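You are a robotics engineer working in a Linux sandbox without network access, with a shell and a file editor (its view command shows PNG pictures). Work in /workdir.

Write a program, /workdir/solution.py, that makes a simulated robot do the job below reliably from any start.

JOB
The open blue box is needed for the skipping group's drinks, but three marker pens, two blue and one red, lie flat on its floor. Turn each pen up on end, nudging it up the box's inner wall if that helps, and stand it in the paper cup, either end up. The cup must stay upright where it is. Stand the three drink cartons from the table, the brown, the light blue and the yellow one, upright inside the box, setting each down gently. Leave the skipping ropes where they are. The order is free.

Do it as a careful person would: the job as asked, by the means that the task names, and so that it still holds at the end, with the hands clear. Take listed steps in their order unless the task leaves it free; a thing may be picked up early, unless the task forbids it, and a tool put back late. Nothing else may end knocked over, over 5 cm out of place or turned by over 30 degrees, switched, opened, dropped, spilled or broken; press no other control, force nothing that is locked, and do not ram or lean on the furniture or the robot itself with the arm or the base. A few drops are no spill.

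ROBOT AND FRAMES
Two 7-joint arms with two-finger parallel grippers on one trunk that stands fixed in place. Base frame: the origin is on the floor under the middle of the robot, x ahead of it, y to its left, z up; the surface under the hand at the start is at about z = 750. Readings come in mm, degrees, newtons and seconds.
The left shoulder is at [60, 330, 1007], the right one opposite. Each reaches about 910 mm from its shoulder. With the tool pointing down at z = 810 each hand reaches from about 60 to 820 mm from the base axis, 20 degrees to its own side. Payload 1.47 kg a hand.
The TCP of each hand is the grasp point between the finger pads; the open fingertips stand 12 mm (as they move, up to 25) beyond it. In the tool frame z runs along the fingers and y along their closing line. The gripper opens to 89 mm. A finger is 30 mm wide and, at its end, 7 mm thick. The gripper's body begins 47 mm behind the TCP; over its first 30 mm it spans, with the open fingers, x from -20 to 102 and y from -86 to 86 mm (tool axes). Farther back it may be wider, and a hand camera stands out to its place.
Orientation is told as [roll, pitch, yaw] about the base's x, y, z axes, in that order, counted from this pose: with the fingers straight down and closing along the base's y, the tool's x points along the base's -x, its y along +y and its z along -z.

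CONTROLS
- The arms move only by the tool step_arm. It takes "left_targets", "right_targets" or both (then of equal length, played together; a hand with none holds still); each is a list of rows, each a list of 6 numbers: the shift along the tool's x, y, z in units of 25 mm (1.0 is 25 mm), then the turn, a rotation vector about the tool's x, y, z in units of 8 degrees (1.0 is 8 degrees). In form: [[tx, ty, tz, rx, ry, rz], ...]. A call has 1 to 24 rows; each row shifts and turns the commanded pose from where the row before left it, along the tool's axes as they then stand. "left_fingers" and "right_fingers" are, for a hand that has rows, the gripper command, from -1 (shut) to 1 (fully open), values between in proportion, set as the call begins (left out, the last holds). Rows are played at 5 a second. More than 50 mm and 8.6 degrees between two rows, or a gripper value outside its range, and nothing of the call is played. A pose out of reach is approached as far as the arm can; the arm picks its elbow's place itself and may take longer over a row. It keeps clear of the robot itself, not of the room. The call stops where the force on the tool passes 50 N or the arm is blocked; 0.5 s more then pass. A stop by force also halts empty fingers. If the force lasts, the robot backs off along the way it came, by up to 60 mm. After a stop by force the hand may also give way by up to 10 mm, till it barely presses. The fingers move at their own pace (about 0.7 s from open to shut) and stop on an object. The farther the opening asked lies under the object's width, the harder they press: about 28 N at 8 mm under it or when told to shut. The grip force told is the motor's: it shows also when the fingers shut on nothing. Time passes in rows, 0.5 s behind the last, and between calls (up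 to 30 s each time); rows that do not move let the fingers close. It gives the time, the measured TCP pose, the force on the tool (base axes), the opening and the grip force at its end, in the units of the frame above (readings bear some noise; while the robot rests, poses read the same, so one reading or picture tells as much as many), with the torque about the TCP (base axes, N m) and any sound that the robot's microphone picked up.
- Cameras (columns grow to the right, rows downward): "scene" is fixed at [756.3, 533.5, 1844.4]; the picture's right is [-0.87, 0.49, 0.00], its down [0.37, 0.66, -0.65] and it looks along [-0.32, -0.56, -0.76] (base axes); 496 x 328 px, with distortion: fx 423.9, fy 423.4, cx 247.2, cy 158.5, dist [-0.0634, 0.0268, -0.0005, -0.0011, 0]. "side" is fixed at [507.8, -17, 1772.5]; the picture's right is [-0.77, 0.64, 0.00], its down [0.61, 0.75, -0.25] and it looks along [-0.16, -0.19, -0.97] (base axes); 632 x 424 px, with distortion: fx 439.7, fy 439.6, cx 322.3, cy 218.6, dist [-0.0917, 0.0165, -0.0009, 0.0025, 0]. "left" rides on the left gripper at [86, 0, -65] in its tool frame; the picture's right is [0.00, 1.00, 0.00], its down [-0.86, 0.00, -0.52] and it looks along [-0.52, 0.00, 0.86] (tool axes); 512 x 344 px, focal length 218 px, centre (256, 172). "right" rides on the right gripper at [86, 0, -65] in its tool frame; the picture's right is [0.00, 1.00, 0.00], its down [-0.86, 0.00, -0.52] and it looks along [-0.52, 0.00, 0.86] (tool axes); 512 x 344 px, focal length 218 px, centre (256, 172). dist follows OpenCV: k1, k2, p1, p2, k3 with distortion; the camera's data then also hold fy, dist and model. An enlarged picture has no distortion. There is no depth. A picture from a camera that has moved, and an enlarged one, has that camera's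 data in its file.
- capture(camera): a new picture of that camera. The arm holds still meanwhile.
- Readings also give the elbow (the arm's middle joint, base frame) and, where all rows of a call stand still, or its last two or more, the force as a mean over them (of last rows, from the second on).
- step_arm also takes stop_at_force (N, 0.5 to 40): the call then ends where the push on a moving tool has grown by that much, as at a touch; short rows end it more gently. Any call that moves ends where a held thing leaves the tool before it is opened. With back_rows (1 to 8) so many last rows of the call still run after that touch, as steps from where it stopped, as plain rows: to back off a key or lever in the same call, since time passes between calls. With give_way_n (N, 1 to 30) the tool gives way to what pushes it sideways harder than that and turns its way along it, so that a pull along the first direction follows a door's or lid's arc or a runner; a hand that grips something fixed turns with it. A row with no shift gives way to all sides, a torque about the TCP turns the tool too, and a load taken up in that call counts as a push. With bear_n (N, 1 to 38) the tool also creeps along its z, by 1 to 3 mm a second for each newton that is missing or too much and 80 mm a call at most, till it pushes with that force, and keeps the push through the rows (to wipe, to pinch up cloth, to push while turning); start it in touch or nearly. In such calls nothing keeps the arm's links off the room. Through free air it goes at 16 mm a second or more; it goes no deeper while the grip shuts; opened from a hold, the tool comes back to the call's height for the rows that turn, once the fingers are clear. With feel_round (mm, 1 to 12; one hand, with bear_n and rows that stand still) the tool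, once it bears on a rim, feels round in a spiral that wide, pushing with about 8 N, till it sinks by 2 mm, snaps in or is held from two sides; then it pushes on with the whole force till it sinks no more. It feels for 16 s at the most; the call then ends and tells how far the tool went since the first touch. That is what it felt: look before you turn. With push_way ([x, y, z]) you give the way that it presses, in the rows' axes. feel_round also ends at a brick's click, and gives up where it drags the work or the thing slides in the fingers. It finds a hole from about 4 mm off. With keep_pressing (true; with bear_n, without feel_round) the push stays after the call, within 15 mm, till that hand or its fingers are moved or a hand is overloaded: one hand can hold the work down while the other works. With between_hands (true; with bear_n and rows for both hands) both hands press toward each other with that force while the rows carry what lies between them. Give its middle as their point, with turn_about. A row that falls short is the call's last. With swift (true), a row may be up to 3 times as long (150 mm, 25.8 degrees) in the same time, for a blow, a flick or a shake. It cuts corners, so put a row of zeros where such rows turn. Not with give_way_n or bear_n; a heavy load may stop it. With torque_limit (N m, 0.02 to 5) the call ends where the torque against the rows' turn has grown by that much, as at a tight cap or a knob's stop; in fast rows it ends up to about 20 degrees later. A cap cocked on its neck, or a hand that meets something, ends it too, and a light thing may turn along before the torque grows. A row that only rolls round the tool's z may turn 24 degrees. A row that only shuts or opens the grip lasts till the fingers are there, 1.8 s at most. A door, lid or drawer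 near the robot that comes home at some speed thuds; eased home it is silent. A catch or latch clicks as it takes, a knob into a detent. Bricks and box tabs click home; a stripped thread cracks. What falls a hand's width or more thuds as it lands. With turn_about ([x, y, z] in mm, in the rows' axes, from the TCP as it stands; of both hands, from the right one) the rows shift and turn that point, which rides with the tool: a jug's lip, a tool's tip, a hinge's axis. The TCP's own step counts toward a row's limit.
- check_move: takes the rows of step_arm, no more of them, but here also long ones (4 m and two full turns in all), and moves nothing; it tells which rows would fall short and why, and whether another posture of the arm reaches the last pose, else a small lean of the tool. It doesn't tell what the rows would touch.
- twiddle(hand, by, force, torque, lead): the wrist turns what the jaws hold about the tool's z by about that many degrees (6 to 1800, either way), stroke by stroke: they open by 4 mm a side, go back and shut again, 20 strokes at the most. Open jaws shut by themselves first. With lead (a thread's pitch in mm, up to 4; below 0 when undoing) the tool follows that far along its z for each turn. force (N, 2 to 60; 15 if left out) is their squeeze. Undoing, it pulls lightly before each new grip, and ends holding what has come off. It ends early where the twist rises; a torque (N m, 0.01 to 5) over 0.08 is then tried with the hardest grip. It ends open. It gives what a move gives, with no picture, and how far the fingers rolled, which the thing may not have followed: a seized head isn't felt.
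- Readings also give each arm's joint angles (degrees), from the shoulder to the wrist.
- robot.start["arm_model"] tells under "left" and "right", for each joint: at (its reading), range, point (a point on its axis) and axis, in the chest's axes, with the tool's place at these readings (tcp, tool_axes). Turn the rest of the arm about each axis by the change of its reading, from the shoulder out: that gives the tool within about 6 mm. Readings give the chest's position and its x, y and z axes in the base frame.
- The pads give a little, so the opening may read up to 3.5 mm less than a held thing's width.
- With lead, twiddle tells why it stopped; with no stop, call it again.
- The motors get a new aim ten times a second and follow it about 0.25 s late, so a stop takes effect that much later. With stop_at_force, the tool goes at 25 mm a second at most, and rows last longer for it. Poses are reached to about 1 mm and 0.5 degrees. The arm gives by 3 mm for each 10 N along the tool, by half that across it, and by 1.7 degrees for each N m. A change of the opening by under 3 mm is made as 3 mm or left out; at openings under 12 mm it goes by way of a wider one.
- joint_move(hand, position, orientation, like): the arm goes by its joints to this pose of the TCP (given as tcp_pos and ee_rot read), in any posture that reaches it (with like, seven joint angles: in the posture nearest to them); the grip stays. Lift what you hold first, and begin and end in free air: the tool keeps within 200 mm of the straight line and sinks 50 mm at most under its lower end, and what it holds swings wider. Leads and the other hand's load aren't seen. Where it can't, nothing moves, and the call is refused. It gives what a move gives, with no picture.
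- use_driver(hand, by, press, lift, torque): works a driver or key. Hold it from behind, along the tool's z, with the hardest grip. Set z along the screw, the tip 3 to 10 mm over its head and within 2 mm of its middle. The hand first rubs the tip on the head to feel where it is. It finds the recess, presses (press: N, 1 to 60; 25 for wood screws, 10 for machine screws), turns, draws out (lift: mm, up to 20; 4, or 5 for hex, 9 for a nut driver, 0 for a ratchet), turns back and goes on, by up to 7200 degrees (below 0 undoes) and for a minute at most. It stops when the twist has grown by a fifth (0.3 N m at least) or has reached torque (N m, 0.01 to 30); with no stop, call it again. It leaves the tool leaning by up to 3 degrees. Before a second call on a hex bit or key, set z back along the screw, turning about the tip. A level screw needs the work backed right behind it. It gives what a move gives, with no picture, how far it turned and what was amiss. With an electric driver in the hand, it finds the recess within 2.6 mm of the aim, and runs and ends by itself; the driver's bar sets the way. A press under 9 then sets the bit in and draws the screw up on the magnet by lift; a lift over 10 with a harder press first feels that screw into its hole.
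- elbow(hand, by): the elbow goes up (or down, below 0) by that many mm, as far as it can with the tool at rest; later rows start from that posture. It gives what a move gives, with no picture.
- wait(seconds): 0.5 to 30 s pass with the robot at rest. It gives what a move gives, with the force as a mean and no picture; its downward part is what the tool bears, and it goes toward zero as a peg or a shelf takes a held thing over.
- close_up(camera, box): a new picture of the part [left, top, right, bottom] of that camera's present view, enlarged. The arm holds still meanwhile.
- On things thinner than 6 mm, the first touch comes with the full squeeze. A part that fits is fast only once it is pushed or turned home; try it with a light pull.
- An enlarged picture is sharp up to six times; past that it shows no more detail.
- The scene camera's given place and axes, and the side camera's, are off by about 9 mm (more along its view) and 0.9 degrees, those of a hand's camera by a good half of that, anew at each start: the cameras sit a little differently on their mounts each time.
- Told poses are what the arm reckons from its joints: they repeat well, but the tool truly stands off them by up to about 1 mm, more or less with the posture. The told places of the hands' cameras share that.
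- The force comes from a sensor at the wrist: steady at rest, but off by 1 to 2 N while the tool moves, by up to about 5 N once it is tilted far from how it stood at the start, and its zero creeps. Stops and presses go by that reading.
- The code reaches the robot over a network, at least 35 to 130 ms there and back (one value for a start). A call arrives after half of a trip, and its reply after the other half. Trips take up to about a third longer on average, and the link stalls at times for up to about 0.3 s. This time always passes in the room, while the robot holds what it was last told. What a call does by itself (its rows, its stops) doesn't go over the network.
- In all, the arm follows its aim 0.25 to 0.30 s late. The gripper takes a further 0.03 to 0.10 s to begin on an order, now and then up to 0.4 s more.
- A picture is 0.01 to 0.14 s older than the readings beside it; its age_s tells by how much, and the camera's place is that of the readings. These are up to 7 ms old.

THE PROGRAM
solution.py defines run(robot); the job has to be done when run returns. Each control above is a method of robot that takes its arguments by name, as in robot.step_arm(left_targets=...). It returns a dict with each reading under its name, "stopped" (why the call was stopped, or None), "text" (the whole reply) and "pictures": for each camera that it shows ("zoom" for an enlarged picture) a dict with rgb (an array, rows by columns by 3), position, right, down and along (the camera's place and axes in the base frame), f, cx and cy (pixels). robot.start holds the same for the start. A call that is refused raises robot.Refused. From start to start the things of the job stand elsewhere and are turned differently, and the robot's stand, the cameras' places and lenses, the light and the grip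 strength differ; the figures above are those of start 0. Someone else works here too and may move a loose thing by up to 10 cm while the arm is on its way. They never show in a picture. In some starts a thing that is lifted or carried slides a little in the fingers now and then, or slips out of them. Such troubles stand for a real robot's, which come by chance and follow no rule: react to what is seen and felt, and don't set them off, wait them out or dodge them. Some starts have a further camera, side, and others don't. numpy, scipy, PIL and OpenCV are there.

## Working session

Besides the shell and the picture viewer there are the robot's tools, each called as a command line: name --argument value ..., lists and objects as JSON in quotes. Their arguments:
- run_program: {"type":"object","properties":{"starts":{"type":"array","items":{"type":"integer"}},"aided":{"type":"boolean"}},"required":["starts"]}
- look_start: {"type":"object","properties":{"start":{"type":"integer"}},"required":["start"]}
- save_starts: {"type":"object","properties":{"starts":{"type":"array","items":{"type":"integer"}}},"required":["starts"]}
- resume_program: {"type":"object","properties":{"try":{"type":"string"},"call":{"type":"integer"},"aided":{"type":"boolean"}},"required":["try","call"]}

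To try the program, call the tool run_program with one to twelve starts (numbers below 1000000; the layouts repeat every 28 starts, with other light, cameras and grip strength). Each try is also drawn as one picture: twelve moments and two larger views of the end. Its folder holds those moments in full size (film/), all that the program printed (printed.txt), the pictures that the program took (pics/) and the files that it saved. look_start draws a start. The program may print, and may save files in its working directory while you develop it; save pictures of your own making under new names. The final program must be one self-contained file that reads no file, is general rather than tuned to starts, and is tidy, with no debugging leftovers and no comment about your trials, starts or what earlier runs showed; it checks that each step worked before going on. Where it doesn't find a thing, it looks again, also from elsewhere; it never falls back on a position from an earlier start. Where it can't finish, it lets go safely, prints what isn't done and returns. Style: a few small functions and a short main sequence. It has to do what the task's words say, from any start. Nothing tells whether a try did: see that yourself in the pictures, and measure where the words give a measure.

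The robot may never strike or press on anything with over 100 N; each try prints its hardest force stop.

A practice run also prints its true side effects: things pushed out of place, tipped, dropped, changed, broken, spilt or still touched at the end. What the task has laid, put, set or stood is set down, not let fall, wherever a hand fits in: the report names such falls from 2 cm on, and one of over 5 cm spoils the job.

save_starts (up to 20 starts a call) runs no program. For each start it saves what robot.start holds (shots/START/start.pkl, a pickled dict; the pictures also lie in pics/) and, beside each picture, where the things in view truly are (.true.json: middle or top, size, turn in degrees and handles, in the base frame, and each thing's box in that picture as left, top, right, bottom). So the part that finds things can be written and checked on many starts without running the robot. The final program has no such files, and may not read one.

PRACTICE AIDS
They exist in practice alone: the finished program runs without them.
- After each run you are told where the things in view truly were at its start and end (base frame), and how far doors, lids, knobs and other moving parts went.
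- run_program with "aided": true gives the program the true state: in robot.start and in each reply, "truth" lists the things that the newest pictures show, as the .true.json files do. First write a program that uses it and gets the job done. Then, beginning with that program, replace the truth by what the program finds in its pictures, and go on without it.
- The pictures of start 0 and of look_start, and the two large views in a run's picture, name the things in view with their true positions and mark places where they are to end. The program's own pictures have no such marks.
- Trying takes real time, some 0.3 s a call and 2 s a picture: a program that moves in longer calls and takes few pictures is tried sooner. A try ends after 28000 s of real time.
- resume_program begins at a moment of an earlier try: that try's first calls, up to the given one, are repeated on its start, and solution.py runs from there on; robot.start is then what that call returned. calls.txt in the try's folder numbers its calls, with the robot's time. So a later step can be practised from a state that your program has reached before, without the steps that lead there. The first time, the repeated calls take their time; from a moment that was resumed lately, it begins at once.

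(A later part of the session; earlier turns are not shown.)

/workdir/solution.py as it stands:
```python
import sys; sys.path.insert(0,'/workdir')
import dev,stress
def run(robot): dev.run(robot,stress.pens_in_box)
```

```bash
cd /workdir; sed -n 1,440p main.py
```

```text
"""Stand the marker pens from the blue box in the paper cup, then stand the drink cartons in the box.

The hand cameras are calibrated on the rim of the box, and things are found by fitting their edges and
colours to the pictures. One hand lifts a lying thing, the other takes it by its end and stands it up.
Lengths are in mm, angles in degrees, and places in the base frame unless said otherwise.
"""
from collections import namedtuple
from itertools import product

import cv2
import numpy as np
from scipy.spatial.transform import Rotation

X, Y, Z = np.eye(3)
DOWN = np.diag([-1.0, 1.0, -1.0])       # tool axes at zero roll, pitch and yaw
CAMERA, CAMERA_TILT = np.array([86.0, 0, -65]), 31
TABLE, BOX_FLOOR, CUP_FLOOR, RIM = 750, 753, 756, 888
WORKSPACE = np.array([520.0, 0, TABLE]), (230, 700)
COUNT = 3                               # of pens, and of cartons


# ------------------------------------------------------------------ geometry

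def turn(vector):
    """Rotation matrices of rotation vectors."""
    return Rotation.from_rotvec(vector, degrees=True).as_matrix()


def swing(a, b):
    """The shortest rotation vector that takes direction a to direction b."""
    normal = np.cross(a, b)
    size = max(np.linalg.norm(normal), 1e-9)
    return normal / size * np.degrees(np.arctan2(size, a @ b))


def down(yaw):
    return turn(Z * yaw) @ DOWN


def heading(yaw):
    return turn(Z * yaw)[:, 0]


def bearing(vector):
    return np.degrees(np.arctan2(vector[1], vector[0]))


def nearest(angle, wanted, period=360):
    return wanted + (angle - wanted + period / 2) % period - period / 2


def grid(*values):
    return np.stack(np.meshgrid(*values, indexing="ij"), -1).reshape(-1, len(values)).astype(float)


def level(point, height):
    return np.array([point[0], point[1], height], float)


def apart(a, b):
    """Horizontal distance."""
    return np.linalg.norm((a - b)[..., :2], axis=-1)


def ramp(value, zero, one):
    return np.clip((value - zero) / (one - zero), 0, 1)


# ------------------------------------------------------------------ what the things look like
# A sample is (point, direction across the edge, normal of its face) in the thing's own axes.
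# The x axis of a pen runs to its cap, that of a carton to its top. Sizes are half lengths.

Shape = namedtuple("Shape", "size edges layer paint period step least")
Thing = namedtuple("Thing", "shape at axes score")


def line(start, end, across, count):
    return [(point, across, Z) for point in np.linspace(start, end, 2 * count + 1)[1::2]]


def outline(x, y, z, long, short):
    return [sample for side in (1, -1) for sample in line([-x, side * y, z], [x, side * y, z], Y, long)
            + line([side * x, -y, z], [side * x, y, z], X, short)]


def ring(radius, z, count):
    return [(heading(yaw) * radius + Z * z, heading(yaw), Z) for yaw in np.arange(count) * 360 / count]


def arc(x, radius, normal):
    return [([x, 0.35 * side * radius, 0.94 * radius], X, normal) for side in (1, -1)]


def spots(xs, ys, z):
    return [(point, X, Z) for point in grid(xs, ys, [z])]


def faces(samples, *turns):
    return [sample for vector in turns for sample in np.array(samples) @ turn(vector).T]


WIDE, NARROW, TOP = (X * 0, X * 180), (X * 90, X * -90), Y * 90
BOX = Shape(np.array([119, 89, 68.5]), outline(119, 89, 68, 8, 7), "blue",
            {"blue": spots([-110, 110], [-60, 0, 60], 68) + spots([-60, 60], [-80, 80], 68)}, 180, 8, 0.35)
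CUP = Shape(np.array([45, 45, 56]), ring(44.5, 56, 24), "colour", {"grey": ring(37, 56, 8)}, 0, 4, 0.45)
CAP = Shape(np.array([15, 15, 135]), ring(8, 0, 12), "colour", {"cap": ring(4, 0, 5)}, 0, 2, 0.55)
PEN = Shape(np.array([67.5, 9, 9]),
            [sample for side in (1, -1) for sample in line([-58, 8.7 * side, 0], [16, 8.7 * side, 0], Y, 6)
             + line([22, 9 * side, 0], [62, 9 * side, 0], Y, 3) + arc(67.5 * side, 7.3, [-0.5 * side, 0, 0.87])
             + arc(67.5 * side, -7.3, X * side)] + 2 * (arc(-60, 8.7, Z) + arc(18, 8.7, Z)), "colour",
            {"barrel": spots([-54, -40, -4, 12], [0], 8), "cap": spots([27, 42, 57], [0], 8)}, 360, 4, 0.5)
CARTON = Shape(np.array([52.5, 25, 17.5]),
               faces(outline(52.5, 25, 17.5, 4, 2), *WIDE) + faces(outline(52.5, 17.5, 25, 4, 2), *NARROW)
               + faces(outline(17.5, 25, 52.5, 4, 4) + line([-3, -25, 52.5], [-3, 25, 52.5], X, 4), TOP), "colour",
               {"white": faces(spots([3, 12], [-17, 0, 17], 52.5), TOP) + faces(spots([-40], [-15, 15], 17.5), *WIDE),
                "carton": faces(spots([-10], [-17, 0, 17], 52.5), TOP) + faces(spots([-3, 27], [-15, 15], 17.5), *WIDE)
                + faces(spots([-22, 48], [0], 25), *NARROW)}, 360, 5, 0.5)
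FLAT, STANDING, FALLEN = [np.eye(3)], [turn(Y * -90)], [turn(X * roll) for roll in (0, 90, 180, 270)]


def hand_points(opening):
    """Points on the skin of the gripper and its camera, in the tool's axes."""
    y, tip = opening / 2, fingertip(opening)
    link = np.arccos((y - 9) / 55) - np.radians(27)
    knuckle_y, knuckle_z = 35 + 55.5 * np.cos(link), -91 + 55.5 * np.sin(link)
    sections = [[(-15, 15, y, tip), (-15, 15, y + 7, tip), (-15, 15, y + 7, tip - 11)],
                [(-9, 9, y + 13, tip - 11), (-15, 15, y + 17, tip - 44), (-7, 7, knuckle_y, knuckle_z), (-7, 7, 45, -92)],
                [(-18, 22, 46, -47), (-20, 24, 52, -56), (-26, 30, 52, -100), (-28, 28, 52, -170)],
                [(-24, 28, 20, -47), (-39, 39, 20, -150), (-39, 39, 20, -260)],
                [(-56, -30, 20, -83), (-56, -30, 20, -119)], [(76, 99, 16, -58), (70, 111, 16, -85), (85, 92, 16, -102)]]
    return np.array([(x, side * y, z) for section in sections for a, b in zip(section, section[1:])
                     for *xs, y, z in np.linspace(a, b, 5) for x in xs for side in (1, -1)])


def fingertip(opening):
    """How far the fingertips stand beyond the TCP."""
    return np.sqrt(55 ** 2 - (opening / 2 - 9) ** 2) - 30


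def clearance(points, thing):
    """Distance of each point from a thing, below zero within it. The box is hollow and tapers."""
    local = (points - thing.at) @ thing.axes
    outside = (abs(local) - thing.shape.size).max(-1)
    if thing.shape is not BOX:
        return outside
    corner = abs(local[..., :2]) - [90.5, 60.5] - 0.126 * local[..., 2:]
    return np.maximum(outside, 12 - np.linalg.norm(np.maximum(corner, 0), axis=-1) - np.minimum(corner.max(-1), 0))


def within(thing, other):
    return (abs((thing.at - other.at) @ other.axes) < other.shape.size + 3).all()


def width(thing, direction):
    return 2 * abs(direction @ thing.axes) @ thing.shape.size


def standing(thing):
    return thing.axes[2, 0] > 0.7


# ------------------------------------------------------------------ seeing

def white_balance(pictures):
    """Colour gains of a camera, taken from the pale green table top."""
    rgb = np.vstack([picture["rgb"].reshape(-1, 3) for picture in pictures]) + 8.0
    red, blue = np.log(rgb[:, [0, 2]] / rgb[:, 1:2]).T
    table = (abs(red + 0.2) < 0.25) & (abs(blue + 0.25) < 0.3) & (red + blue < -0.2) & (rgb[:, 1] > 80)
    return np.exp([-0.105 - np.median(red[table]), 0, -0.175 - np.median(blue[table])])


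def materials(rgb):
    """Layers that tell how well each pixel suits a material, and one for the colour steps at edges."""
    r, g, b = cv2.split(cv2.GaussianBlur(np.float32(rgb), (0, 0), 0.6))
    red, blue, light = np.log(r / g), np.log(b / g), np.log(g)
    grey = ramp(np.hypot(red, blue), 0.15, 0.08)
    yellow = ramp(blue, -0.5, -0.8) * ramp(abs(red - 0.08), 0.3, 0.2)
    brown = ramp(np.hypot(red - 0.38, blue + 0.13), 0.27, 0.17) * ramp(light, 3.1, 3.5)
    pale_blue = ramp(np.hypot(red + 0.3, blue - 0.33), 0.3, 0.18) * ramp(light, 3.8, 4.2)
    return {"colour": cv2.merge([0.5 * g, r - g, b - g]) / (15 + 0.15 * cv2.blur(g, (9, 9))[..., None]),
            "blue": 2 * ramp(blue - red, 0.1, 0.6), "grey": grey, "carton": yellow + brown + pale_blue,
            "white": ramp(np.hypot(red, blue - 0.03), 0.19, 0.11) * ramp(light, 3.8, 4.3),
            "barrel": ramp(np.hypot(red + 0.07, blue - 0.13), 0.3, 0.2) * ramp(light, 3.3, 3.7),
            "cap": np.maximum(ramp(red, 0.3, 0.45), ramp(blue - red, 0.35, 0.55)) * ramp(light, 2.8, 3.2)}


class View:
    """A picture of a hand camera, against which shapes are tried."""

    def __init__(self, picture, gains, mount):
        self.at = np.array(picture["position"], float)
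        self.axes = np.column_stack([picture[axis] for axis in ("right", "down", "along")])
        self.at, self.axes = self.shifted(mount)
        self.focal, self.centre = picture["f"], np.float32([picture["cx"], picture["cy"]])
        self.layers = materials((picture["rgb"] + 8.0) * gains)

    def shifted(self, mount):
        """The camera's place and axes with a mounting error: three shifts and three turns in its own axes."""
        return self.at + mount[..., :3] @ self.axes.T, self.axes @ turn(mount[..., 3:6])

    def read(self, layer, points):
        """A layer's values at points in the camera's axes, NaN outside the picture."""
        pixels = np.float32(points[..., :2] * (self.focal / np.maximum(points[..., 2:], 1)) + self.centre)
        return cv2.remap(self.layers[layer], pixels, None, cv2.INTER_LINEAR, borderValue=(np.nan,) * 3)

    def match(self, shape, at, axes, slack=None, mount=np.zeros(6)):
        """How well, from 0 to 1, a shape fits at each pose: by its paint and, given a slack, by its edges."""
        eye, eye_axes = self.shifted(mount)
        if shape is PEN:                # being round, it shows every camera its broad side
            across = np.cross(eye - at, axes[..., 0])
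            across /= np.linalg.norm(across, axis=1, keepdims=True)
            axes = np.stack([axes[..., 0], across, np.cross(axes[..., 0], across)], -1)
        at, axes = np.float32((at - eye)[:, None] @ eye_axes), np.float32(np.swapaxes(axes, 1, 2) @ eye_axes)

        def placed(samples):
            point, across, normal = np.float32(samples).swapaxes(0, 1)
            point = at + point @ axes
            ray = point / np.linalg.norm(point, axis=2, keepdims=True)
            return point, across, ray, ramp(-(normal @ axes * ray).sum(2), 0.15, 0.8) + 1e-6

        score = 1
        for layer, samples in shape.paint.items():
            point, _, _, facing = placed(samples)
            fit = (np.nan_to_num(self.read(layer, point)).clip(0, 1) * facing).sum(1)
            score = score * ((fit + 0.1) / (facing.sum(1) + 0.2)) ** (0.5 / len(shape.paint))
        if slack is None:
            return score
        point, across, ray, facing = placed(shape.edges)
        gap = np.cross(ray, np.cross(across @ axes, ray))
        gap *= np.maximum(point[..., 2:] / 170, slack) / (np.linalg.norm(gap, axis=2, keepdims=True) + 1e-6)
        step = np.atleast_3d(np.nan_to_num(self.read(shape.layer, point + gap) - self.read(shape.layer, point - gap)))
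        return score * np.average(np.tanh(np.linalg.norm(step, axis=2)), 1, facing)

    def sees(self, points):
        return np.isfinite(self.read("grey", ((points - self.at) @ self.axes)[:, None]))[:, 0]


def climb(score, start, spread, rounds=12, count=160):
    """Maximise score(candidates, slack) with a cloud of candidates that closes in on its best members."""
    rng = np.random.default_rng(0)
    best, cloud = np.array(start, float), np.diag(np.square(spread))
    for share in np.linspace(1, 0, rounds):
        candidates = rng.multivariate_normal(best, cloud, count)
        elite = candidates[np.argsort(-score(candidates, spread[0] * share ** 2))[:count // 8]]
        cloud = 0.3 * cloud + 0.7 * (elite - best).T @ (elite - best) / len(elite)
        best = elite.mean(0)
    return best, score(best[None], 0)[0]


def candidates(shape, views, rest, floor, near, reach, count):
    """The best fits of a shape that rests on a floor in a given way, within reach of a point."""
    height = floor + abs(rest[2]) @ shape.size

    def score(places, slack=None):
        scores = np.zeros((len(views), len(places)))
        for first in range(0, len(places), 20000):
            part = places[first:first + 20000]
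            at, axes = part * [1, 1, 0] + Z * height, turn(part[:, 2:] * Z) @ rest
            for row, view in zip(scores, views):
                seen = np.flatnonzero(view.sees(at))
                if len(seen):
                    row[first + seen] = view.match(shape, at[seen], axes[seen], slack)
        return np.sort(scores, 0)[-2:].mean(0)

    steps = shape.step * np.array([1, 1, 80 / (abs(rest[:2]) @ shape.size).max()])
    spans = [np.arange(-span, span + 1, shape.step) + middle for middle, span in zip(near, np.broadcast_to(reach, 2))]
    places = grid(*spans, np.arange(0, shape.period + 0.1, steps[2]))
    places = places[np.argsort(-score(places))[:6000]]
    places = places[np.argsort(-score(places, 0.6 * shape.step))]
    while count and len(places):
        best, value = climb(score, places[0], 0.6 * steps)
        yield Thing(shape, level(best, height), turn(Z * best[2]) @ rest, value)
        alike = (apart(places, places[0]) < 3 * shape.step) & (abs(nearest(places[:, 2] - places[0, 2], 0)) < 60)
        places, count = places[~alike], count - 1


def find(shape, views, near, reach, rests=FLAT, floor=TABLE, most=1, doubt=1.0):
    """The things of a shape that the pictures show around a point, best first."""
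    things = []
    fits = [fit for rest in rests for fit in candidates(shape, views, rest, floor, near, reach, 2 * most + 1)]
    for fit in sorted(fits, key=lambda fit: -fit.score):
        if fit.score > doubt * shape.least and not any(within(fit, thing) or within(thing, fit) for thing in things):
            things.append(fit)
    return things[:most]


def refit(thing, view):
    """A known thing as a new picture shows it, up to 12 cm off, or None. Where it was, a poorer fit will do."""
    shape, floor = thing.shape, thing.at[2] - width(thing, Z) / 2
    found = find(shape, [view], thing.at, 120, [thing.axes], floor, COUNT if shape.period == 360 else 1, 0.6)
    found = [fit for fit in found if fit.score > shape.least or apart(fit.at, thing.at) < 8]
    return min(found, key=lambda fit: apart(fit.at, thing.at), default=None)


def polish(thing, view, frame, spread):
    """Shift and tilt a thing till it fits a picture best. The likely spread is told in the axes of a frame."""
    def posed(q):
        return thing.at + q[..., :3] @ frame.T, turn(q[..., 3:] @ frame.T) @ thing.axes

    def score(q, slack):
        return view.match(thing.shape, *posed(q), slack) / (1 + 0.005 * np.square(q / spread).sum(1))

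    best, value = climb(score, np.zeros(6), spread, 24, 400)
    return Thing(thing.shape, *posed(best), value)


def mounting_error(views, box):
    """The error in a hand camera's mounting under which its pictures agree on the rim of the box."""
    def fit(shape, start, spread):
        def score(q, slack):
            at, axes = box.at + q[:, 6:] * [1, 1, 0], turn(q[:, 8:] * Z) @ box.axes
            return np.mean([view.match(shape, at, axes, 1.5 * slack, q[:, :6]) for view in views], 0)
        return climb(score, start, spread, 30, 400)

    rough, _ = fit(BOX, np.zeros(9), [8, 8, 16, 0.5, 0.5, 0.5, 14, 14, 2])
    fine, score = fit(BOX._replace(layer="colour"), rough, [1, 1, 1.3, 0.08, 0.08, 0.08, 1, 1, 0.2])
    return fine[:6], score


# ------------------------------------------------------------------ the arms

class Retry(Exception):
    """A step did not work: look again and start the item anew."""


def check(passed, problem):
    if not passed:
        raise Retry(problem)


class Arm:
    """One arm with its gripper and hand camera. A pose is (place of the TCP, axes of the tool)."""

    def __init__(self, robot, side, readings):
        self.robot, self.side, self.readings = robot, side, readings
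        self.sign = 1 if side == "left" else -1
        self.shoulder = np.array(readings["chest position"]) + [60, 330 * self.sign, 0]
        self.gains, self.mount = np.ones(3), np.zeros(6)
        self.load = None                # the held thing, in the tool's axes

    @property
    def pose(self):
        angles = Rotation.from_euler("xyz", self.readings[self.side + "_ee_rot"], degrees=True)
        return np.array(self.readings[self.side + "_tcp_pos"]), angles.as_matrix() @ DOWN

    @property
    def opening(self):
        return self.readings[self.side + "_opening"]

    def angles(self, axes):
        """The tool's lean, as a rotation vector, and its yaw within the wrist's range."""
        lean = swing(-Z, axes[:, 2])
        return np.append(lean, nearest(bearing(turn(-lean) @ -axes[:, 0]), 160 * self.sign))

    def strain(self, at, axes):
        """About how many mm a pose lies beyond the arm's reach or the wrist's range, below zero within."""
        x, y, z = (at - self.shoulder) @ axes
        return max(np.hypot(np.hypot(x, y) - 76, z - 247) - 645, abs(self.angles(axes)[3] - 160 * self.sign) - 150)

    def eased(self, at, axes, pivot):
        """A pose leaned about a pivot, if need be, till the arm reaches it."""
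        outward = np.cross(pivot - self.shoulder, Z)
        leans = turn(np.arange(0, 26)[:, None] * outward / np.linalg.norm(outward))
        poses = [(pivot + lean @ (at - pivot), lean @ axes) for lean in leans]
        return next((pose for pose in poses if self.strain(*pose) < 0), poses[-1])

    def call(self, control, **arguments):
        """Work a control and note its readings. Tells whether it ran to its end."""
        self.readings.update(control(**arguments))
        if self.load and not self.holds():
            self.load = None
            raise Retry("it slipped out")
        return not self.readings["stopped"]

    def step(self, rows, opening=None, **options):
        if opening is not None:
            options[self.side + "_fingers"] = float(np.clip(opening / 44.4 - 1, -1, 1))
        return self.call(self.robot.step_arm, **{self.side + "_targets": rows}, **options)

    def move(self, *poses, pace=40, **options):
        """Go through poses in straight lines, by pace mm a row. Tells whether the last one was reached."""
        (at, axes), rows = self.pose, []
        for goal, goal_axes in poses:
            first, last = self.angles(axes), self.angles(goal_axes)
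            count = int(max(np.linalg.norm(goal - at) / pace, np.linalg.norm(last - first) / min(pace / 2, 7.5))) + 1
            for angles in np.linspace(first, last, count + 1)[1:]:
                turned = turn(angles[:3]) @ down(angles[3])
                spin = Rotation.from_matrix(axes.T @ turned).as_rotvec(degrees=True)
                rows.append(np.append((goal - at) @ axes / count / 25, spin / 8).tolist())
                axes = turned
            at = goal
        played = all(self.step(rows[i:i + 24], **options) for i in range(0, len(rows), 24))
        return played and np.linalg.norm(self.pose[0] - at) < 5 and np.abs(self.pose[1] - axes).max() < 0.05

    def grip(self, opening):
        self.step([[0] * 6], opening)

    def rise(self, height=1000):
        at, axes = self.pose
        if at[2] < height - 5:
            self.move(self.eased(level(at, height), axes, level(at, height - 100)), pace=30)

    def travel(self, at, axes):
        """Go by the joints, above all things, to a pose and into a posture that suits the work."""
        self.rise(1040 if self.load else 1000)
        angles = Rotation.from_matrix(axes @ DOWN).as_euler("xyz", degrees=True)
        try:
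            self.call(self.robot.joint_move, hand=self.side, position=at.tolist(), orientation=angles.tolist(),
                      like=[45, -37, -43, 110, -25, 98, -85])
        except self.robot.Refused:
            self.move((at, axes))

    def park(self):
        """Go out of the other arm's way."""
        self.travel(np.array([400, 470 * self.sign, 1130]), down(90 * self.sign))

    def picture(self, eye=None, yaw=90, tilt=CAMERA_TILT):
        """A picture from where the hand is, or from a point above the table."""
        if eye is not None:
            axes = down(yaw * self.sign) @ turn(Y * tilt)
            self.move(self.eased(eye - axes @ CAMERA, axes, eye), opening=None if self.load else 89)
        return self.robot.capture(camera=self.side)["pictures"][self.side]

    def look(self, *where):
        return View(self.picture(*where), self.gains, self.mount)

    def holds(self):
        return self.load is not None and abs(self.opening - width(self.load, Y)) < 7

    def take(self, thing):
        """Shut the fingers on a thing."""
        at, axes = self.pose
        self.grip(0)
        self.load = thing._replace(at=(thing.at - at) @ axes * [1, 0, 1], axes=axes.T @ thing.axes)
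        if not self.holds():
            self.load = None
            raise Retry("the fingers missed it")

    def release(self):
        self.load = None
```

```bash
cd /workdir; sed -n 440,900p main.py
```

```text
        self.load = None
        self.grip(self.opening + 14)

    def measure(self):
        """Look how the held thing sits in the fingers now, and return it in the base frame."""
        check(self.holds(), "it slipped out")
        (at, axes), load = self.pose, self.load
        seen = polish(load._replace(at=at + axes @ load.at, axes=axes @ load.axes), self.look(), axes,
                      [5, 1, 5, 1.5, 7, 1.5])
        check(seen.score > 0.3, "it does not sit in the fingers as it should")
        self.load = seen._replace(at=(seen.at - at) @ axes, axes=axes.T @ seen.axes)
        return seen

    def pose_for(self, centre, direction, axes):
        """The pose, close to the given axes, that puts the held thing's middle at a point and its length
        along a direction."""
        length = axes @ self.load.axes[:, 0]
        axes = turn(swing(length * np.sign(length @ direction), direction)) @ axes
        return centre - axes @ self.load.at, axes


# ------------------------------------------------------------------ knowing where things are

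class Scene:
    """The two arms, the things as last seen, and what has been set down where."""

    def __init__(self, robot):
        self.robot, readings = robot, dict(robot.start)
        self.arms = [Arm(robot, side, readings) for side in ("left", "right")]
        self.box, self.cup, self.cartons, self.pens, self.surveys = None, None, [], [], 0
        self.pens_stood = []            # bearings, from the cup's middle, at which pens were stood in it
        self.pens_seen = []             # and at which pens were last seen there
        self.slots = []                 # places along the box of the cartons stood in it

    def arm_for(self, thing):
        """The arm on that side of the box on which a thing is."""
        return self.arms[int(thing.at[1] < self.box.at[1])]

    def other(self, arm):
        return self.arms[arm is self.arms[0]]

    def holder(self):
        return next((arm for arm in self.arms if arm.holds()), None)

    def inside(self, thing):
        return within(thing, self.box)

    def obstacles(self, target):
        cup = [self.cup._replace(at=self.cup.at + 30 * Z)] if self.cup else []
        return [self.box] + cup + [thing for thing in self.cartons + self.pens if not within(thing, target)]


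def survey(scene):
    """Pictures of the whole work area, from other points each time."""
    views, shift = [], (0, 50, -40)[scene.surveys % 3]
    scene.surveys += 1
    for arm in scene.arms:
        pictures = [arm.picture(np.array([x + shift, y * arm.sign, 1230.0]))
                    for x, y in ((440, 570), (500, 400), (430, 230), (500, 60))]
        arm.park()
        arm.gains = white_balance(pictures)
        views += [View(picture, arm.gains, arm.mount) for picture in pictures]
    boxes = find(BOX, views, *WORKSPACE, doubt=0.6)
    check(boxes, "the box is not to be seen")
    scene.box = boxes[0]
    return views


def calibrate(scene):
    """Measure how each hand camera sits on its mount."""
    survey(scene)
    for arm in scene.arms:
        views = [View(arm.picture(level(scene.box.at + [x, y * arm.sign, 0], z), yaw, tilt), arm.gains, np.zeros(6))
                 for x, y, z, yaw, tilt in ((0, 0, 1200, 90, 31), (-30, 30, 1090, 60, 31), (0, -50, 1100, 90, 5),
                                            (0, 20, 1150, 130, 31), (-40, 0, 1100, 200, 31))]
        arm.park()
        arm.mount, score = mounting_error(views, scene.box)
        check(score > 0.7, "the pictures of the box do not agree")


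def take_stock(scene):
    """Survey the table for the cup and the cartons. Returns the pictures."""
    views = survey(scene)
    scene.cup = next(iter(find(CUP, views, *WORKSPACE)), None)
    scene.cartons = find(CARTON, views, *WORKSPACE, STANDING, most=COUNT)
    if len(scene.cartons) < COUNT:
        scene.cartons = find(CARTON, views, *WORKSPACE, STANDING + FALLEN, most=COUNT)
    return views


def look_again(arm, thing):
    """Look down on a thing that may have been moved. Returns it as it is now, and the picture."""
    beside = np.array([np.copysign(80, 470 - thing.at[0]), 60, 0]) * bool(arm.load)
    for shift in ([0, 0, 0], [0, 30, 20], [50, 60, 0], [-50, -40, 40]):
        view = arm.look(level(thing.at, 1150) + (beside + shift) * [1, arm.sign, 1])
        seen = refit(thing, view)
        if seen and apart(seen.at, thing.at) < 15:
            return seen, view
        thing = seen or thing
    raise Retry("a thing is no longer where it was")


def still_there(arm, thing):
    """A thing as seen from just above it, provided that nobody has moved it meanwhile."""
    view = arm.look()
    seen = refit(thing, view)
    if not seen or apart(seen.at, thing.at) > 8:
        seen = polish(seen if seen and apart(seen.at, thing.at) < 28 else thing, view, np.eye(3), [5, 5, 8, 7, 7, 3])
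    alike = (seen.axes * thing.axes).sum(0)
    check(seen.score > 0.6 * seen.shape.least and apart(seen.at, thing.at) < 8, "it has been moved")
    check(min(alike[0], abs(alike[1])) > 0.94, "it has been turned")
    return seen


def look_in_cup(scene, arm):
    """See where the cup is, and on which sides of it pens stand."""
    check(scene.cup, "the cup is not to be seen")
    scene.cup, view = look_again(arm, scene.cup)
    caps = find(CAP, [view], scene.cup.at, 48, most=min(len(scene.pens_stood), COUNT))
    scene.pens_seen = [bearing(cap.at - scene.cup.at) for cap in caps if apart(cap.at, scene.cup.at) < 55]


def look_in_box(scene, arm):
    """See where the box is, and which cartons stand in it."""
    outside = [carton for carton in scene.cartons if not scene.inside(carton)]
    scene.box, view = look_again(arm, scene.box)
    seen = find(CARTON, [view], scene.box.at, 85, STANDING, BOX_FLOOR, COUNT)
    scene.cartons = outside + [carton for carton in seen if scene.inside(carton)]


# ------------------------------------------------------------------ taking things

def hand_clearance(pose, opening, obstacles):
    points = pose[0] + hand_points(opening) @ pose[1].T
    return min(clearance(points, obstacle).min() for obstacle in obstacles)


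def overlap(thing):
    """How far the fingers reach over the end of a thing that they hold upright."""
    return 22 if thing.shape is PEN else 31


def end_grip(thing, head, span):
    """Where the TCP goes to take a thing by one end."""
    return thing.at + head * (thing.shape.size[0] - overlap(thing) + fingertip(span))


class LyingGrasp:
    """A way to take a lying thing crosswise with one end left free. In the box the hand leans to straddle it,
    then sweeps it from the wall to the middle, where there is room to stand upright and shut."""

    def __init__(self, scene, arm, thing, end, shift, pitch):
        self.head, self.pitch, self.choice = end * thing.axes[:, 0], pitch, (end, shift, pitch)
        across, point = np.cross(Z, self.head), thing.at - shift * self.head
        aside = across * np.clip((point - scene.box.at) @ across, -50, 50) * scene.inside(thing)
        self.span, self.swept = width(thing, across), thing._replace(at=thing.at - aside)
        top = thing.at[2] + width(thing, Z) / 2
        depth = top - min(width(thing, Z) - 1, 26)
        self.enter = [self.pose(point - aside, 0 * aside, 9, height) for height in (RIM + 17, top + 28)]
        self.straddle = [self.pose(point, aside, 9, height)
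                         for height in (top + 6, depth + 7 * ramp(np.linalg.norm(aside), 20, 0))]
        self.sweep = [self.pose(point - aside * done, aside * (1 - done), 3, depth) for done in (0.25, 0.5, 0.75, 1)]
        room = min(hand_clearance(pose, self.span + spare, scene.obstacles(thing))
                   for pose, spare in ((self.straddle[1], 9), (self.sweep[3], 3)))
        strain = max(arm.strain(*pose) for pose in self.enter + self.straddle)
        self.cost = max(6 - room, 0) + max(strain, 0) + 0.1 * pitch + 0.05 * abs(shift - 20) + (end < 0)

    def pose(self, point, aside, spare, height):
        """The fingers round a point that lies aside of the box's middle, with their lowest corner at a height."""
        axes = turn(swing(-Z, aside - 84 * Z)) @ down(bearing(-self.head)) @ turn(Y * self.pitch)
        lowest = point[2] + (hand_points(self.span + spare) @ axes[2]).min()
        return point + axes[:, 2] * (height - lowest) / axes[2, 2], axes


def best_lying_grasp(scene, arm, thing):
    """The grasp with most room, of those that leave the other hand enough of the thing to take."""
    grasps = [LyingGrasp(scene, arm, thing, *choice)
              for choice in product((1, -1) if thing.shape is PEN else (1,), (0, 10, 20, 30), (0, 8, 16, 24))
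              if thing.shape.size[0] - overlap(thing) + choice[1] + 1.3 * choice[2] >= 58]
    return min(grasps, key=lambda grasp: grasp.cost)


def take_lying(scene, arm, thing):
    grasp = best_lying_grasp(scene, arm, thing)
    check(arm.move(grasp.enter[0], opening=grasp.span + 9), "the hand did not get there")
    try:
        check(arm.move(grasp.enter[1], grasp.straddle[0], stop_at_force=12), "the way down is blocked")
        grasp = LyingGrasp(scene, arm, still_there(arm, thing), *grasp.choice)
        arm.move(grasp.straddle[0])
        check(arm.move(grasp.straddle[1], stop_at_force=8), "the fingers landed on something")
        arm.grip(grasp.span + 3)
        arm.move(*grasp.sweep, pace=5)
        arm.take(grasp.swept)
    finally:
        arm.move(*grasp.enter[::-1], pace=30)
    arm.rise(950)


def take_standing(scene, arm, carton):
    """Take a standing carton by its top, from the side that leaves the fingers most room."""
    def way(carton, yaw, spare):
        axes = down(nearest(bearing(carton.axes[:, 2]), yaw, 90))
        span = width(carton, axes[:, 1])
        return (end_grip(carton, Z, span), axes), span + spare

    def cost(choice):
        pose, opening = way(carton, *choice)
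        return (max(8 - hand_clearance(pose, opening, scene.obstacles(carton)), 0) + max(arm.strain(*pose), 0)
                - 0.15 * opening + 0.005 * abs(arm.angles(pose[1])[3] - 120 * arm.sign))

    choice = min(product(bearing(carton.axes[:, 2]) + np.arange(0, 360, 90), (22, 12)), key=cost)
    (at, axes), opening = way(carton, *choice)
    check(arm.move(arm.eased(level(at, 940), axes, at), opening=opening), "the hand did not get there")
    check(arm.move((at + 42 * Z, axes), stop_at_force=5), "the way down is blocked")
    carton = still_there(arm, carton)
    (at, axes), _ = way(carton, *choice)
    check(arm.move((at + 42 * Z, axes)) and arm.move((at, axes), stop_at_force=4), "the fingers landed on something")
    arm.take(carton)
    arm.rise(1005)


def hand_over(scene, giver):
    """Over the box, pass a thing that one hand holds crosswise to the other, which takes it by its end."""
    taker, tilt = scene.other(giver), turn(X * -42 * giver.sign)
    head = tilt @ (-Y * giver.sign)
    giver.move(giver.pose_for(level(scene.box.at, 980), head, tilt @ down(90 * giver.sign)))
    axes, span = turn(swing(Z, head)) @ down(90 * taker.sign), width(giver.load, Y)
    at = end_grip(giver.measure(), head, span)
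    ready = [(at + 70 * head + [0, 60 * taker.sign, 40], axes), (at + 45 * head, axes)]
    try:
        check(taker.move(*ready, opening=span + 22), "the other hand did not get there")
        thing = giver.measure()
        at = end_grip(thing, thing.axes[:, 0] * np.sign(thing.axes[:, 0] @ head), span)
        check(taker.move((at, axes), stop_at_force=5) and giver.holds(), "the other hand did not get round it")
        taker.take(thing)
    except Retry:
        taker.release()
        taker.move(*ready[::-1])
        raise
    giver.release()
    at, axes = giver.pose
    giver.move((at - 60 * axes[:, 2], axes))
    giver.park()
    return taker


# ------------------------------------------------------------------ setting things down

def standing_pose(arm, foot, axis, yaw, lift=0):
    """The pose that stands the held thing on a point along an axis, or holds it that far above."""
    at, axes = arm.pose_for(foot + axis * arm.load.shape.size[0], axis, down(yaw))
    return arm.eased(at + lift * Z, axes, foot + lift * Z)


def set_down(arm, pose, force):
    """Lower the held thing to a pose till it is felt to stand, let go and withdraw."""
    (at, axes), start = pose, arm.pose
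    try:
        arm.move((at - 10 * Z, axes), stop_at_force=force)
        check(arm.pose[0][2] - at[2] < 15, "it met something on the way down")
        arm.release()
    finally:
        arm.move(start, pace=25)


def stand_in_cup(scene, arm):
    """Stand the held pen in the cup, leaning on the part of the rim that is farthest from the other pens."""
    yaw = 90 * arm.sign
    arm.move((level(arm.pose[0], 1055), down(yaw)))
    look_in_cup(scene, arm)
    cup, before, taken = scene.cup, len(scene.pens_seen), scene.pens_seen + scene.pens_stood
    side = max(yaw + np.arange(0, 360, 10), key=lambda a: min([115] + [abs(nearest(a - b, 0)) for b in taken]))
    foot, axis = level(cup.at, CUP_FLOOR) + 12 * heading(side), turn(heading(side + 90) * 8) @ Z
    arm.move(standing_pose(arm, foot + 6 * heading(side), axis, yaw, 160))
    arm.measure()
    check(arm.move(standing_pose(arm, foot + 6 * heading(side), axis, yaw, 140)), "the hand did not get there")
    set_down(arm, standing_pose(arm, foot, axis, yaw), 2)
    scene.pens_stood.append(side)
    look_in_cup(scene, arm)
    check(len(scene.pens_seen) > before, "the pen is not to be seen in the cup")
    arm.park()


def free_slot(scene, arm):
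    """The free place along the box that is nearest to the arm."""
    def foot(slot):
        return level(scene.box.at + slot * along(scene.box), BOX_FLOOR + 10)

    others = [carton for carton in scene.cartons if scene.inside(carton)]
    free = [slot for slot in (-58, 0, 58) if slot not in scene.slots and all(clearance(foot(slot), other) > 24 for other in others)]
    check(free, "there is no room in the box")
    return min(free, key=lambda slot: apart(foot(slot), arm.shoulder))


def along(box):
    """The direction of the box's length that points to the robot's left."""
    return box.axes[:, 0] * np.sign(box.axes[1, 0])


def stand_in_box(scene, arm):
    """Stand the held carton on a free place in the box."""
    slot = free_slot(scene, arm)
    foot, yaw = level(scene.box.at + slot * along(scene.box), BOX_FLOOR), bearing(along(scene.box) * arm.sign)
    arm.travel(*standing_pose(arm, foot, Z, yaw, 190))
    arm.measure()
    check(arm.move(standing_pose(arm, foot, Z, yaw, 145)), "the hand did not get there")
    set_down(arm, standing_pose(arm, foot, Z, yaw), 3)
    scene.slots.append(slot)
    look_in_box(scene, arm)
    check(sum(stowed(scene, carton) for carton in scene.cartons) == len(scene.slots), "a carton does not stand right")
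    arm.park()


def stowed(scene, carton):
    """Whether a carton stands in the box where one was set down."""
    return standing(carton) and any(apart(carton.at, scene.box.at + slot * along(scene.box)) < 15 for slot in scene.slots)


def lay_in_box(scene, arm):
    """Put down in the middle of the box whatever the hand holds."""
    axes = down(bearing(along(scene.box) * arm.sign))
    if not lengthwise(arm.load):
        axes = arm.pose_for(scene.box.at, along(scene.box), axes)[1]
    at = scene.box.at + 20 * arm.sign * along(scene.box)
    arm.move(arm.eased(level(at, 1045), axes, at))
    arm.move((level(at, BOX_FLOOR + 20), axes), stop_at_force=3)
    arm.release()
    arm.rise()


def lengthwise(load):
    return abs(load.axes[2, 0]) > 0.75


# ------------------------------------------------------------------ the job

def fetch_pen(scene):
    """Take the next loose pen, and return the arm that holds it; None if no pen is left."""
    if len(scene.pens_seen) == COUNT:
        return None
    check(scene.cup, "the cup is not to be seen")
    giver = scene.other(scene.arm_for(scene.cup))
    scene.box, view = look_again(giver, scene.box)
    scene.pens = [pen for pen in find(PEN, [view], scene.box.at, 64, FLAT, BOX_FLOOR, COUNT) if scene.inside(pen)]
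    if scene.pens:
        take_lying(scene, giver, min(scene.pens, key=lambda pen: best_lying_grasp(scene, giver, pen).cost))
        return giver
    giver.park()
    strays = [pen for pen in find(PEN, take_stock(scene), *WORKSPACE, most=COUNT) if apart(pen.at, scene.cup.at) > 45]
    if not strays:
        return None
    arm = min(scene.arms, key=lambda arm: best_lying_grasp(scene, arm, strays[0]).cost + 3 * (arm is not giver))
    take_lying(scene, arm, look_again(arm, strays[0])[0])
    if arm is not giver:
        lay_in_box(scene, arm)
        arm.park()
        return fetch_pen(scene)
    return arm


def fetch_carton(scene):
    """Take the next carton that is not yet in its place, and return the arm that holds it; None if none is left."""
    loose = [carton for carton in scene.cartons if not stowed(scene, carton)]
    if not loose:
        check(len(scene.slots) == COUNT, "a carton is not to be seen")
        return None
    carton = min(loose, key=lambda carton: apart(carton.at, scene.box.at))
    if standing(carton):
        arm = scene.arm_for(carton)
    else:
        arm = min(scene.arms, key=lambda arm: best_lying_grasp(scene, arm, carton).cost)
    seen, _ = look_again(arm, carton)
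    scene.cartons = [other for other in scene.cartons if other is not carton]
    (take_standing if standing(carton) else take_lying)(scene, arm, seen)
    return arm


def move_next(scene, fetch, stand):
    """Bring one more thing to its place. Tells whether there was one."""
    arm = scene.holder() or fetch(scene)
    if arm:
        stand(scene, arm if lengthwise(arm.load) else hand_over(scene, arm))
    return bool(arm)


def recover(scene, again):
    """After a step that failed: go on with what is still held, unless that failed again; else look at all anew."""
    if again and scene.holder():
        lay_in_box(scene, scene.holder())
    for arm in sorted(scene.arms, key=Arm.holds):
        if not arm.holds():
            arm.release()
        arm.park()
    if scene.holder():
        scene.box, _ = look_again(scene.holder(), scene.box)
    else:
        take_stock(scene)
        scene.slots = [slot for slot in scene.slots if any(
            standing(c) and apart(c.at, scene.box.at + slot * along(scene.box)) < 15 for c in scene.cartons)]


def persist(scene, step, *arguments):
    """Repeat a step for as long as it finds something to do. Tells whether it came to its end."""
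    failures = in_a_row = 0
    while failures < 9:
        try:
            if in_a_row:
                recover(scene, in_a_row % 3 == 0)
            if not step(scene, *arguments):
                return True
            in_a_row = 0
        except (Retry, scene.robot.Refused) as problem:
            print("Trying again:", problem)
            failures, in_a_row = failures + 1, in_a_row + 1
    return False


def prepare(scene):
    for arm in scene.arms[::-1]:
        arm.park()
    calibrate(scene)
    take_stock(scene)


def inspect(scene):
    """Let go of what is still held, and have a last look into the cup and the box."""
    if scene.holder():
        lay_in_box(scene, scene.holder())
    for look, thing in ((look_in_box, scene.box), (look_in_cup, scene.cup)):
        if thing:
            look(scene, scene.arm_for(thing))
            scene.arm_for(thing).park()


def run(robot):
    scene = Scene(robot)
    if persist(scene, prepare):
        if persist(scene, move_next, fetch_pen, stand_in_cup):
            persist(scene, move_next, fetch_carton, stand_in_box)
        persist(scene, inspect)
    pens, cartons = len(scene.pens_seen), sum(stowed(scene, carton) for carton in scene.cartons)
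    if min(pens, cartons) < COUNT:
        print(f"Not done: {COUNT - pens} pen(s) are not in the cup, {COUNT - cartons} carton(s) not in the box.")
```

```bash
cd /workdir; cp main.py main_v4.py; cp main.py solution.py; cat dev.py; cat stress.py; cat st.sh; cat summ.py
```

```text
"""dev wrapper: logs calls, and what perception found against the truth"""
import sys,pickle,traceback,numpy as np
import main as M
from harness import Spy
NAMES={id(M.BOX):'storage',id(M.CUP):'paper cup',id(M.PEN):'marker',id(M.CARTON):'carton',id(M.CAP):'marker'}
def instrument(spy):
    known={}
    def err(t):
        nm=NAMES.get(id(t.shape),'?'); c=[x for x in spy.seen if nm in x['name'] and 'centre' in x]
        if not c: return f'{t.score:.2f}@{np.round(t.at).tolist()}'
        x=min(c,key=lambda x:np.linalg.norm(t.at-x['centre'])); d=t.at-x['centre']
        if t.shape is M.CAP or np.linalg.norm(d)>12: return f'{t.score:.2f}@{np.round(t.at).astype(int).tolist()}'+('' if t.shape is M.CAP else '!')
        return f'{t.score:.2f}:{d[0]:.1f},{d[1]:.1f},{d[2]:.1f}'
    f0=M.find
    def find(shape,views,*a,**k):
        r=f0(shape,views,*a,**k); nm={id(M.CAP):'cap'}.get(id(shape),NAMES.get(id(shape)))
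        spy.note(spy._n,'  find',nm,sys._getframe(1).f_code.co_name,len(views),*map(err,r)); return r
    M.find=find
    m0=M.Arm.measure
    def measure(s):
        b=s.load; r=m0(s); a=s.load
        spy.note(spy._n,'  measure',s.side,err(r),'shift',np.round(a.at-b.at,1).tolist(),'at',np.round(a.at,1).tolist(),'dir',np.round(a.axes[:,0],2).tolist()); return r
    M.Arm.measure=measure
    e0=M.mounting_error
    def me(*a):
        r=e0(*a); spy.note(spy._n,'  mount',np.round(r[0],2).tolist(),round(float(r[1]),2)); return r
    M.mounting_error=me
    i0=M.Retry.__init__
    def init(s,p): i0(s,p); spy.note(spy._n,'  RETRY',p,'>'.join(f.name for f in traceback.extract_stack() if f.filename.endswith('main.py')))
    M.Retry.__init__=init
def run(robot,job=None):
    spy=Spy(robot); instrument(spy)
    try: (job or M.run)(spy)
    except Exception as e: spy.note(spy._n,'  CRASH',traceback.format_exc()); print('crash',repr(e)[:100])
    try: robot.capture(camera='scene')
    except Exception: pass
"""dev only: drop things on purpose and see whether the normal steps get them back"""
import numpy as np, main as M
from main import *
def rel(scene,t):
    d=t.at-scene.box.at; a=along(scene.box); c=np.cross(a,Z)
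    return f"u={d@a:.0f} v={d@c:.0f} z={t.at[2]:.0f} yaw={nearest(bearing(t.axes[:,0])-bearing(-a),0):.0f} sc={t.score:.2f}"
def spy_grasps(robot):
    t0=M.take_lying
    def tl(scene,arm,thing):
        g=best_lying_grasp(scene,arm,thing); robot.note(robot._n,'  TRY',arm.side,rel(scene,thing),'span %.0f cost %.1f'%(g.span,g.cost),g.choice)
        t0(scene,arm,thing); robot.note(robot._n,'  GOT')
    M.take_lying=tl
def get(scene,fetch,tries=5):
    for k in range(tries):
        try: return fetch(scene)
        except Retry:
            for a in scene.arms:
                if a.opening<10: a.release()
                a.rise()
def pens_in_box(robot,plan=(4,4,9),seed=None):
    spy_grasps(robot); scene=Scene(robot); persist(scene,prepare); rng=np.random.default_rng(seed or int(scene.box.at[0]))
    for n in plan:
        for i in range(n+1):
            arm=get(scene,fetch_pen)
            if not arm: robot.note(robot._n,'  STUCK'); return
            if i==n: stand_in_cup(scene,hand_over(scene,arm)); break
            a=along(scene.box); c=np.cross(a,Z); yaw=bearing(a)+rng.uniform(-30,30)
            at=level(scene.box.at+a*rng.uniform(-25,25)+c*rng.uniform(-50,50),905)
            arm.move(arm.pose_for(at,heading(yaw),down(yaw))); arm.release(); robot.wait(seconds=1.5)
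#!/bin/bash
grep -e TRY -e GOT -e STUCK -e CRASH -e Error -e DROP /workdir/runs/$1/log.txt | sed 's/ run>.*//; s/ fetch_.*//; s/ *RETRY/ ->/' | awk '/ TRY|DROP/{printf "\n%s",$0;next}{$1="";printf "%s",$0}END{print ""}' | sed 's/  */ /g'
"""summ.py PREFIX : end state (latest truth seen) and troubles of each run"""
import sys,glob,os,re,numpy as np
from harness import read
for d in sorted(glob.glob(f'/workdir/runs/{sys.argv[1]}_start*')):
    run=os.path.basename(d); txt=open(d+'/log.txt').read()
    print('==',run)
    for l in txt.split('\n'):
        if 'RETRY' in l or 'CRASH' in l or 'Error' in l: print('  ',l.replace('run>persist>','')[:130])
        elif 'left the tool' in l or 'heard' in l or 'out of reach' in l or ('STOP' in l and 'changed by as much' not in l):
            print('  ',' '.join(l.split()[:3]),re.search(r'p=\[.*?\]',l).group(0) if 'p=[' in l else '',[k for k in('left the tool','thud','out of reach','blocked','50 N','click') if k in l])
        elif '  measure' in l:
            v=[float(x) for x in re.search(r'shift \[(.*?)\]',l).group(1).split(',')]; sc=float(l.split()[3][:4]); m=re.search(r':(\S+)',l)
            e=np.abs([float(x) for x in m.group(1).split(',')]).max() if m else 99
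            if np.abs(v).max()>5 or sc<.42 or e>5: print('  ',l[:130])
```

run_program --starts '[200,201,202]'

```text
start 200: the program ran to its end; ended at 378 s after 222 calls; force stops 0; side effects: none; picture: runs/017_start200/film.png
truly, at the start (base frame, mm): marker pen middle [452.0, -131.0, 762.0], turned -121.0 degrees; paper cup middle [531.0, -497.0, 806.0], turned -94.0 degrees; marker pen middle [422.0, -113.0, 762.0], turned -121.0 degrees; marker pen middle [482.0, -149.0, 762.0], turned -121.0 degrees; cocoa milk carton middle [526.0, 64.0, 802.0], turned -164.0 degrees; blue storage box top [452.0, -131.0, 753.0], turned -121.0 degrees; plain milk carton middle [355.0, 231.0, 802.0], turned -93.0 degrees; banana milk carton middle [451.0, -352.0, 802.0], turned 90.0 degrees; left box clip middle [513.0, -29.0, 857.0], turned to 186.0 degrees (shut 0.0, open 186.0); right box clip middle [391.0, -233.0, 857.0], turned to 186.0 degrees (shut 0.0, open 186.0); blue storage box middle [452.0, -131.0, 819.0], turned -121.0 degrees
truly, at the end (base frame, mm): marker pen middle [528.0, -521.0, 822.0], turned -98.0 degrees; paper cup middle [530.0, -497.0, 806.0], turned -94.0 degrees; marker pen middle [551.0, -484.0, 822.0], turned 38.0 degrees; marker pen middle [507.0, -484.0, 823.0], turned 161.0 degrees; cocoa milk carton middle [482.0, -83.0, 805.0], turned 149.0 degrees; blue storage box top [452.0, -131.0, 753.0], turned -121.0 degrees; plain milk carton middle [450.0, -130.0, 805.0], turned 149.0 degrees; banana milk carton middle [420.0, -185.0, 805.0], turned 149.0 degrees; left box clip middle [513.0, -29.0, 857.0], turned to 185.9 degrees (shut 0.0, open 186.0); blue storage box middle [452.0, -131.0, 819.0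], turned -121.0 degrees; right box clip middle [391.0, -233.0, 857.0], turned to 185.9 degrees (shut 0.0, open 186.0); pink cord of the orange skipping rope middle [759.0, -27.0, 753.0]; blue cord of the green skipping rope middle [697.0, -298.0, 753.0]
truly, parts that move: left box clip turns from 0 (shut) to 186 (open) degrees: 186 at the start, 185.9 to 186 on the way, 185.9 at the end; right box clip turns from 0 (shut) to 186 (open) degrees: 186 at the start, 185.9 to 186 on the way, 185.9 at the end; pink-corded blue plain handle swivel turns from 0 (shut) to 360 (open) degrees: 0 at the start, 0 to 0 on the way, 0 at the end; green counter handle swivel turns from 0 (shut) to 360 (open) degrees: 0 at the start, 0 to 0 on the way, 0 at the end; pink-corded blue counter handle swivel turns from 0 (shut) to 360 (open) degrees: 0 at the start, 0 to 0 on the way, 0 at the end; green plain handle swivel turns from 0 (shut) to 360 (open) degrees: 0 at the start, 0 to 0 on the way, 0 at the end

start 201: the program ran to its end; ended at 440 s after 252 calls; force stops 0; side effects: none; picture: runs/017_start201/film.png
truly, at the start (base frame, mm): marker pen middle [470.0, -115.0, 762.0], turned -90.0 degrees; paper cup middle [494.0, -382.0, 806.0], turned -105.0 degrees; marker pen middle [435.0, -115.0, 762.0], turned -90.0 degrees; marker pen middle [505.0, -115.0, 762.0], turned -90.0 degrees; cocoa milk carton middle [380.0, 205.0, 802.0], turned -146.0 degrees; blue storage box top [470.0, -115.0, 753.0], turned -90.0 degrees; plain milk carton middle [539.0, 66.0, 802.0], turned -148.0 degrees; banana milk carton middle [488.0, -539.0, 802.0], turned 148.0 degrees; left box clip middle [470.0, 4.0, 857.0], turned to 186.0 degrees (shut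 0.0, open 186.0); right box clip middle [470.0, -234.0, 857.0], turned to 186.0 degrees (shut 0.0, open 186.0); blue storage box middle [470.0, -115.0, 819.0], turned -90.0 degrees
truly, at the end (base frame, mm): marker pen middle [493.0, -407.0, 823.0], turned -91.0 degrees; paper cup middle [493.0, -382.0, 806.0], turned -105.0 degrees; marker pen middle [514.0, -370.0, 823.0], turned 32.0 degrees; marker pen middle [476.0, -366.0, 823.0], turned 128.0 degrees; cocoa milk carton middle [469.0, -117.0, 805.0], turned -179.0 degrees; blue storage box top [470.0, -115.0, 753.0], turned -90.0 degrees; plain milk carton middle [470.0, -59.0, 805.0], turned -179.0 degrees; banana milk carton middle [469.0, -174.0, 805.0], turned -180.0 degrees; right box clip middle [470.0, -234.0, 857.0], turned to 185.9 degrees (shut 0.0, open 186.0)
truly, parts that move: left box clip turns from 0 (shut) to 186 (open) degrees: 186 at the start, 185.9 to 186 on the way, 185.9 at the end; right box clip turns from 0 (shut) to 186 (open) degrees: 186 at the start, 185.9 to 186 on the way, 185.9 at the end; pink-corded blue plain handle swivel turns from 0 (shut) to 360 (open) degrees: 0 at the start, 0 to 0 on the way, 0 at the end; pink-corded blue counter handle swivel turns from 0 (shut) to 360 (open) degrees: 0 at the start, 0 to 0 on the way, 0 at the end; green counter handle swivel turns from 0 (shut) to 360 (open) degrees: 0 at the start, 0 to 0 on the way, 0 at the end; green plain handle swivel turns from 0 (shut) to 360 (open) degrees: 0 at the start, 0 to 0 on the way, 0 at the end
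Trying again: it has been moved

start 202: the program ran to its end; ended at 387 s after 222 calls; force stops 0; side effects: none; picture: runs/017_start202/film.png
truly, at the start (base frame, mm): marker pen middle [520.0, -124.0, 762.0], turned -90.0 degrees; paper cup middle [596.0, -511.0, 806.0], turned 97.0 degrees; marker pen middle [485.0, -124.0, 762.0], turned -90.0 degrees; marker pen middle [555.0, -124.0, 762.0], turned -90.0 degrees; cocoa milk carton middle [429.0, 133.0, 802.0], turned 72.0 degrees; blue storage box top [520.0, -124.0, 753.0], turned -90.0 degrees; plain milk carton middle [588.0, 76.0, 802.0], turned -83.0 degrees; banana milk carton middle [465.0, -511.0, 802.0], turned 109.0 degrees; right box clip middle [520.0, -243.0, 857.0], turned to 186.0 degrees (shut 0.0, open 186.0); left box clip middle [520.0, -5.0, 857.0], turned to 186.0 degrees (shut 0.0, open 186.0); blue storage box middle [520.0, -124.0, 819.0], turned -90.0 degrees
truly, at the end (base frame, mm): marker pen middle [596.0, -535.0, 823.0], turned -78.0 degrees; paper cup middle [595.0, -511.0, 806.0], turned 97.0 degrees; marker pen middle [615.0, -497.0, 823.0], turned 35.0 degrees; marker pen middle [574.0, -497.0, 823.0], turned 145.0 degrees; cocoa milk carton middle [520.0, -123.0, 805.0], turned 0.0 degrees; blue storage box top [520.0, -124.0, 753.0], turned -90.0 degrees; plain milk carton middle [520.0, -69.0, 805.0], turned -179.0 degrees; banana milk carton middle [521.0, -182.0, 805.0], turned -179.0 degrees; blue storage box middle [520.0, -124.0, 819.0], turned -90.0 degrees; right box clip middle [520.0, -243.0, 857.0], turned to 185.9 degrees (shut 0.0, open 186.0); blue cord of the green skipping rope middle [747.0, -248.0, 753.0]; pink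 cord of the orange skipping rope middle [809.0, 23.0, 753.0]
truly, parts that move: right box clip turns from 0 (shut) to 186 (open) degrees: 186 at the start, 185.9 to 186 on the way, 185.9 at the end; left box clip turns from 0 (shut) to 186 (open) degrees: 186 at the start, 185.9 to 186 on the way, 185.9 at the end; pink-corded blue plain handle swivel turns from 0 (shut) to 360 (open) degrees: 0 at the start, 0 to 0 on the way, 0 at the end; green counter handle swivel turns from 0 (shut) to 360 (open) degrees: 0 at the start, 0 to 0 on the way, 0 at the end; green plain handle swivel turns from 0 (shut) to 360 (open) degrees: 0 at the start, 0 to 0 on the way, 0 at the end; pink-corded blue counter handle swivel turns from 0 (shut) to 360 (open) degrees: 0 at the start, 0 to 0 on the way, 0 at the end
```

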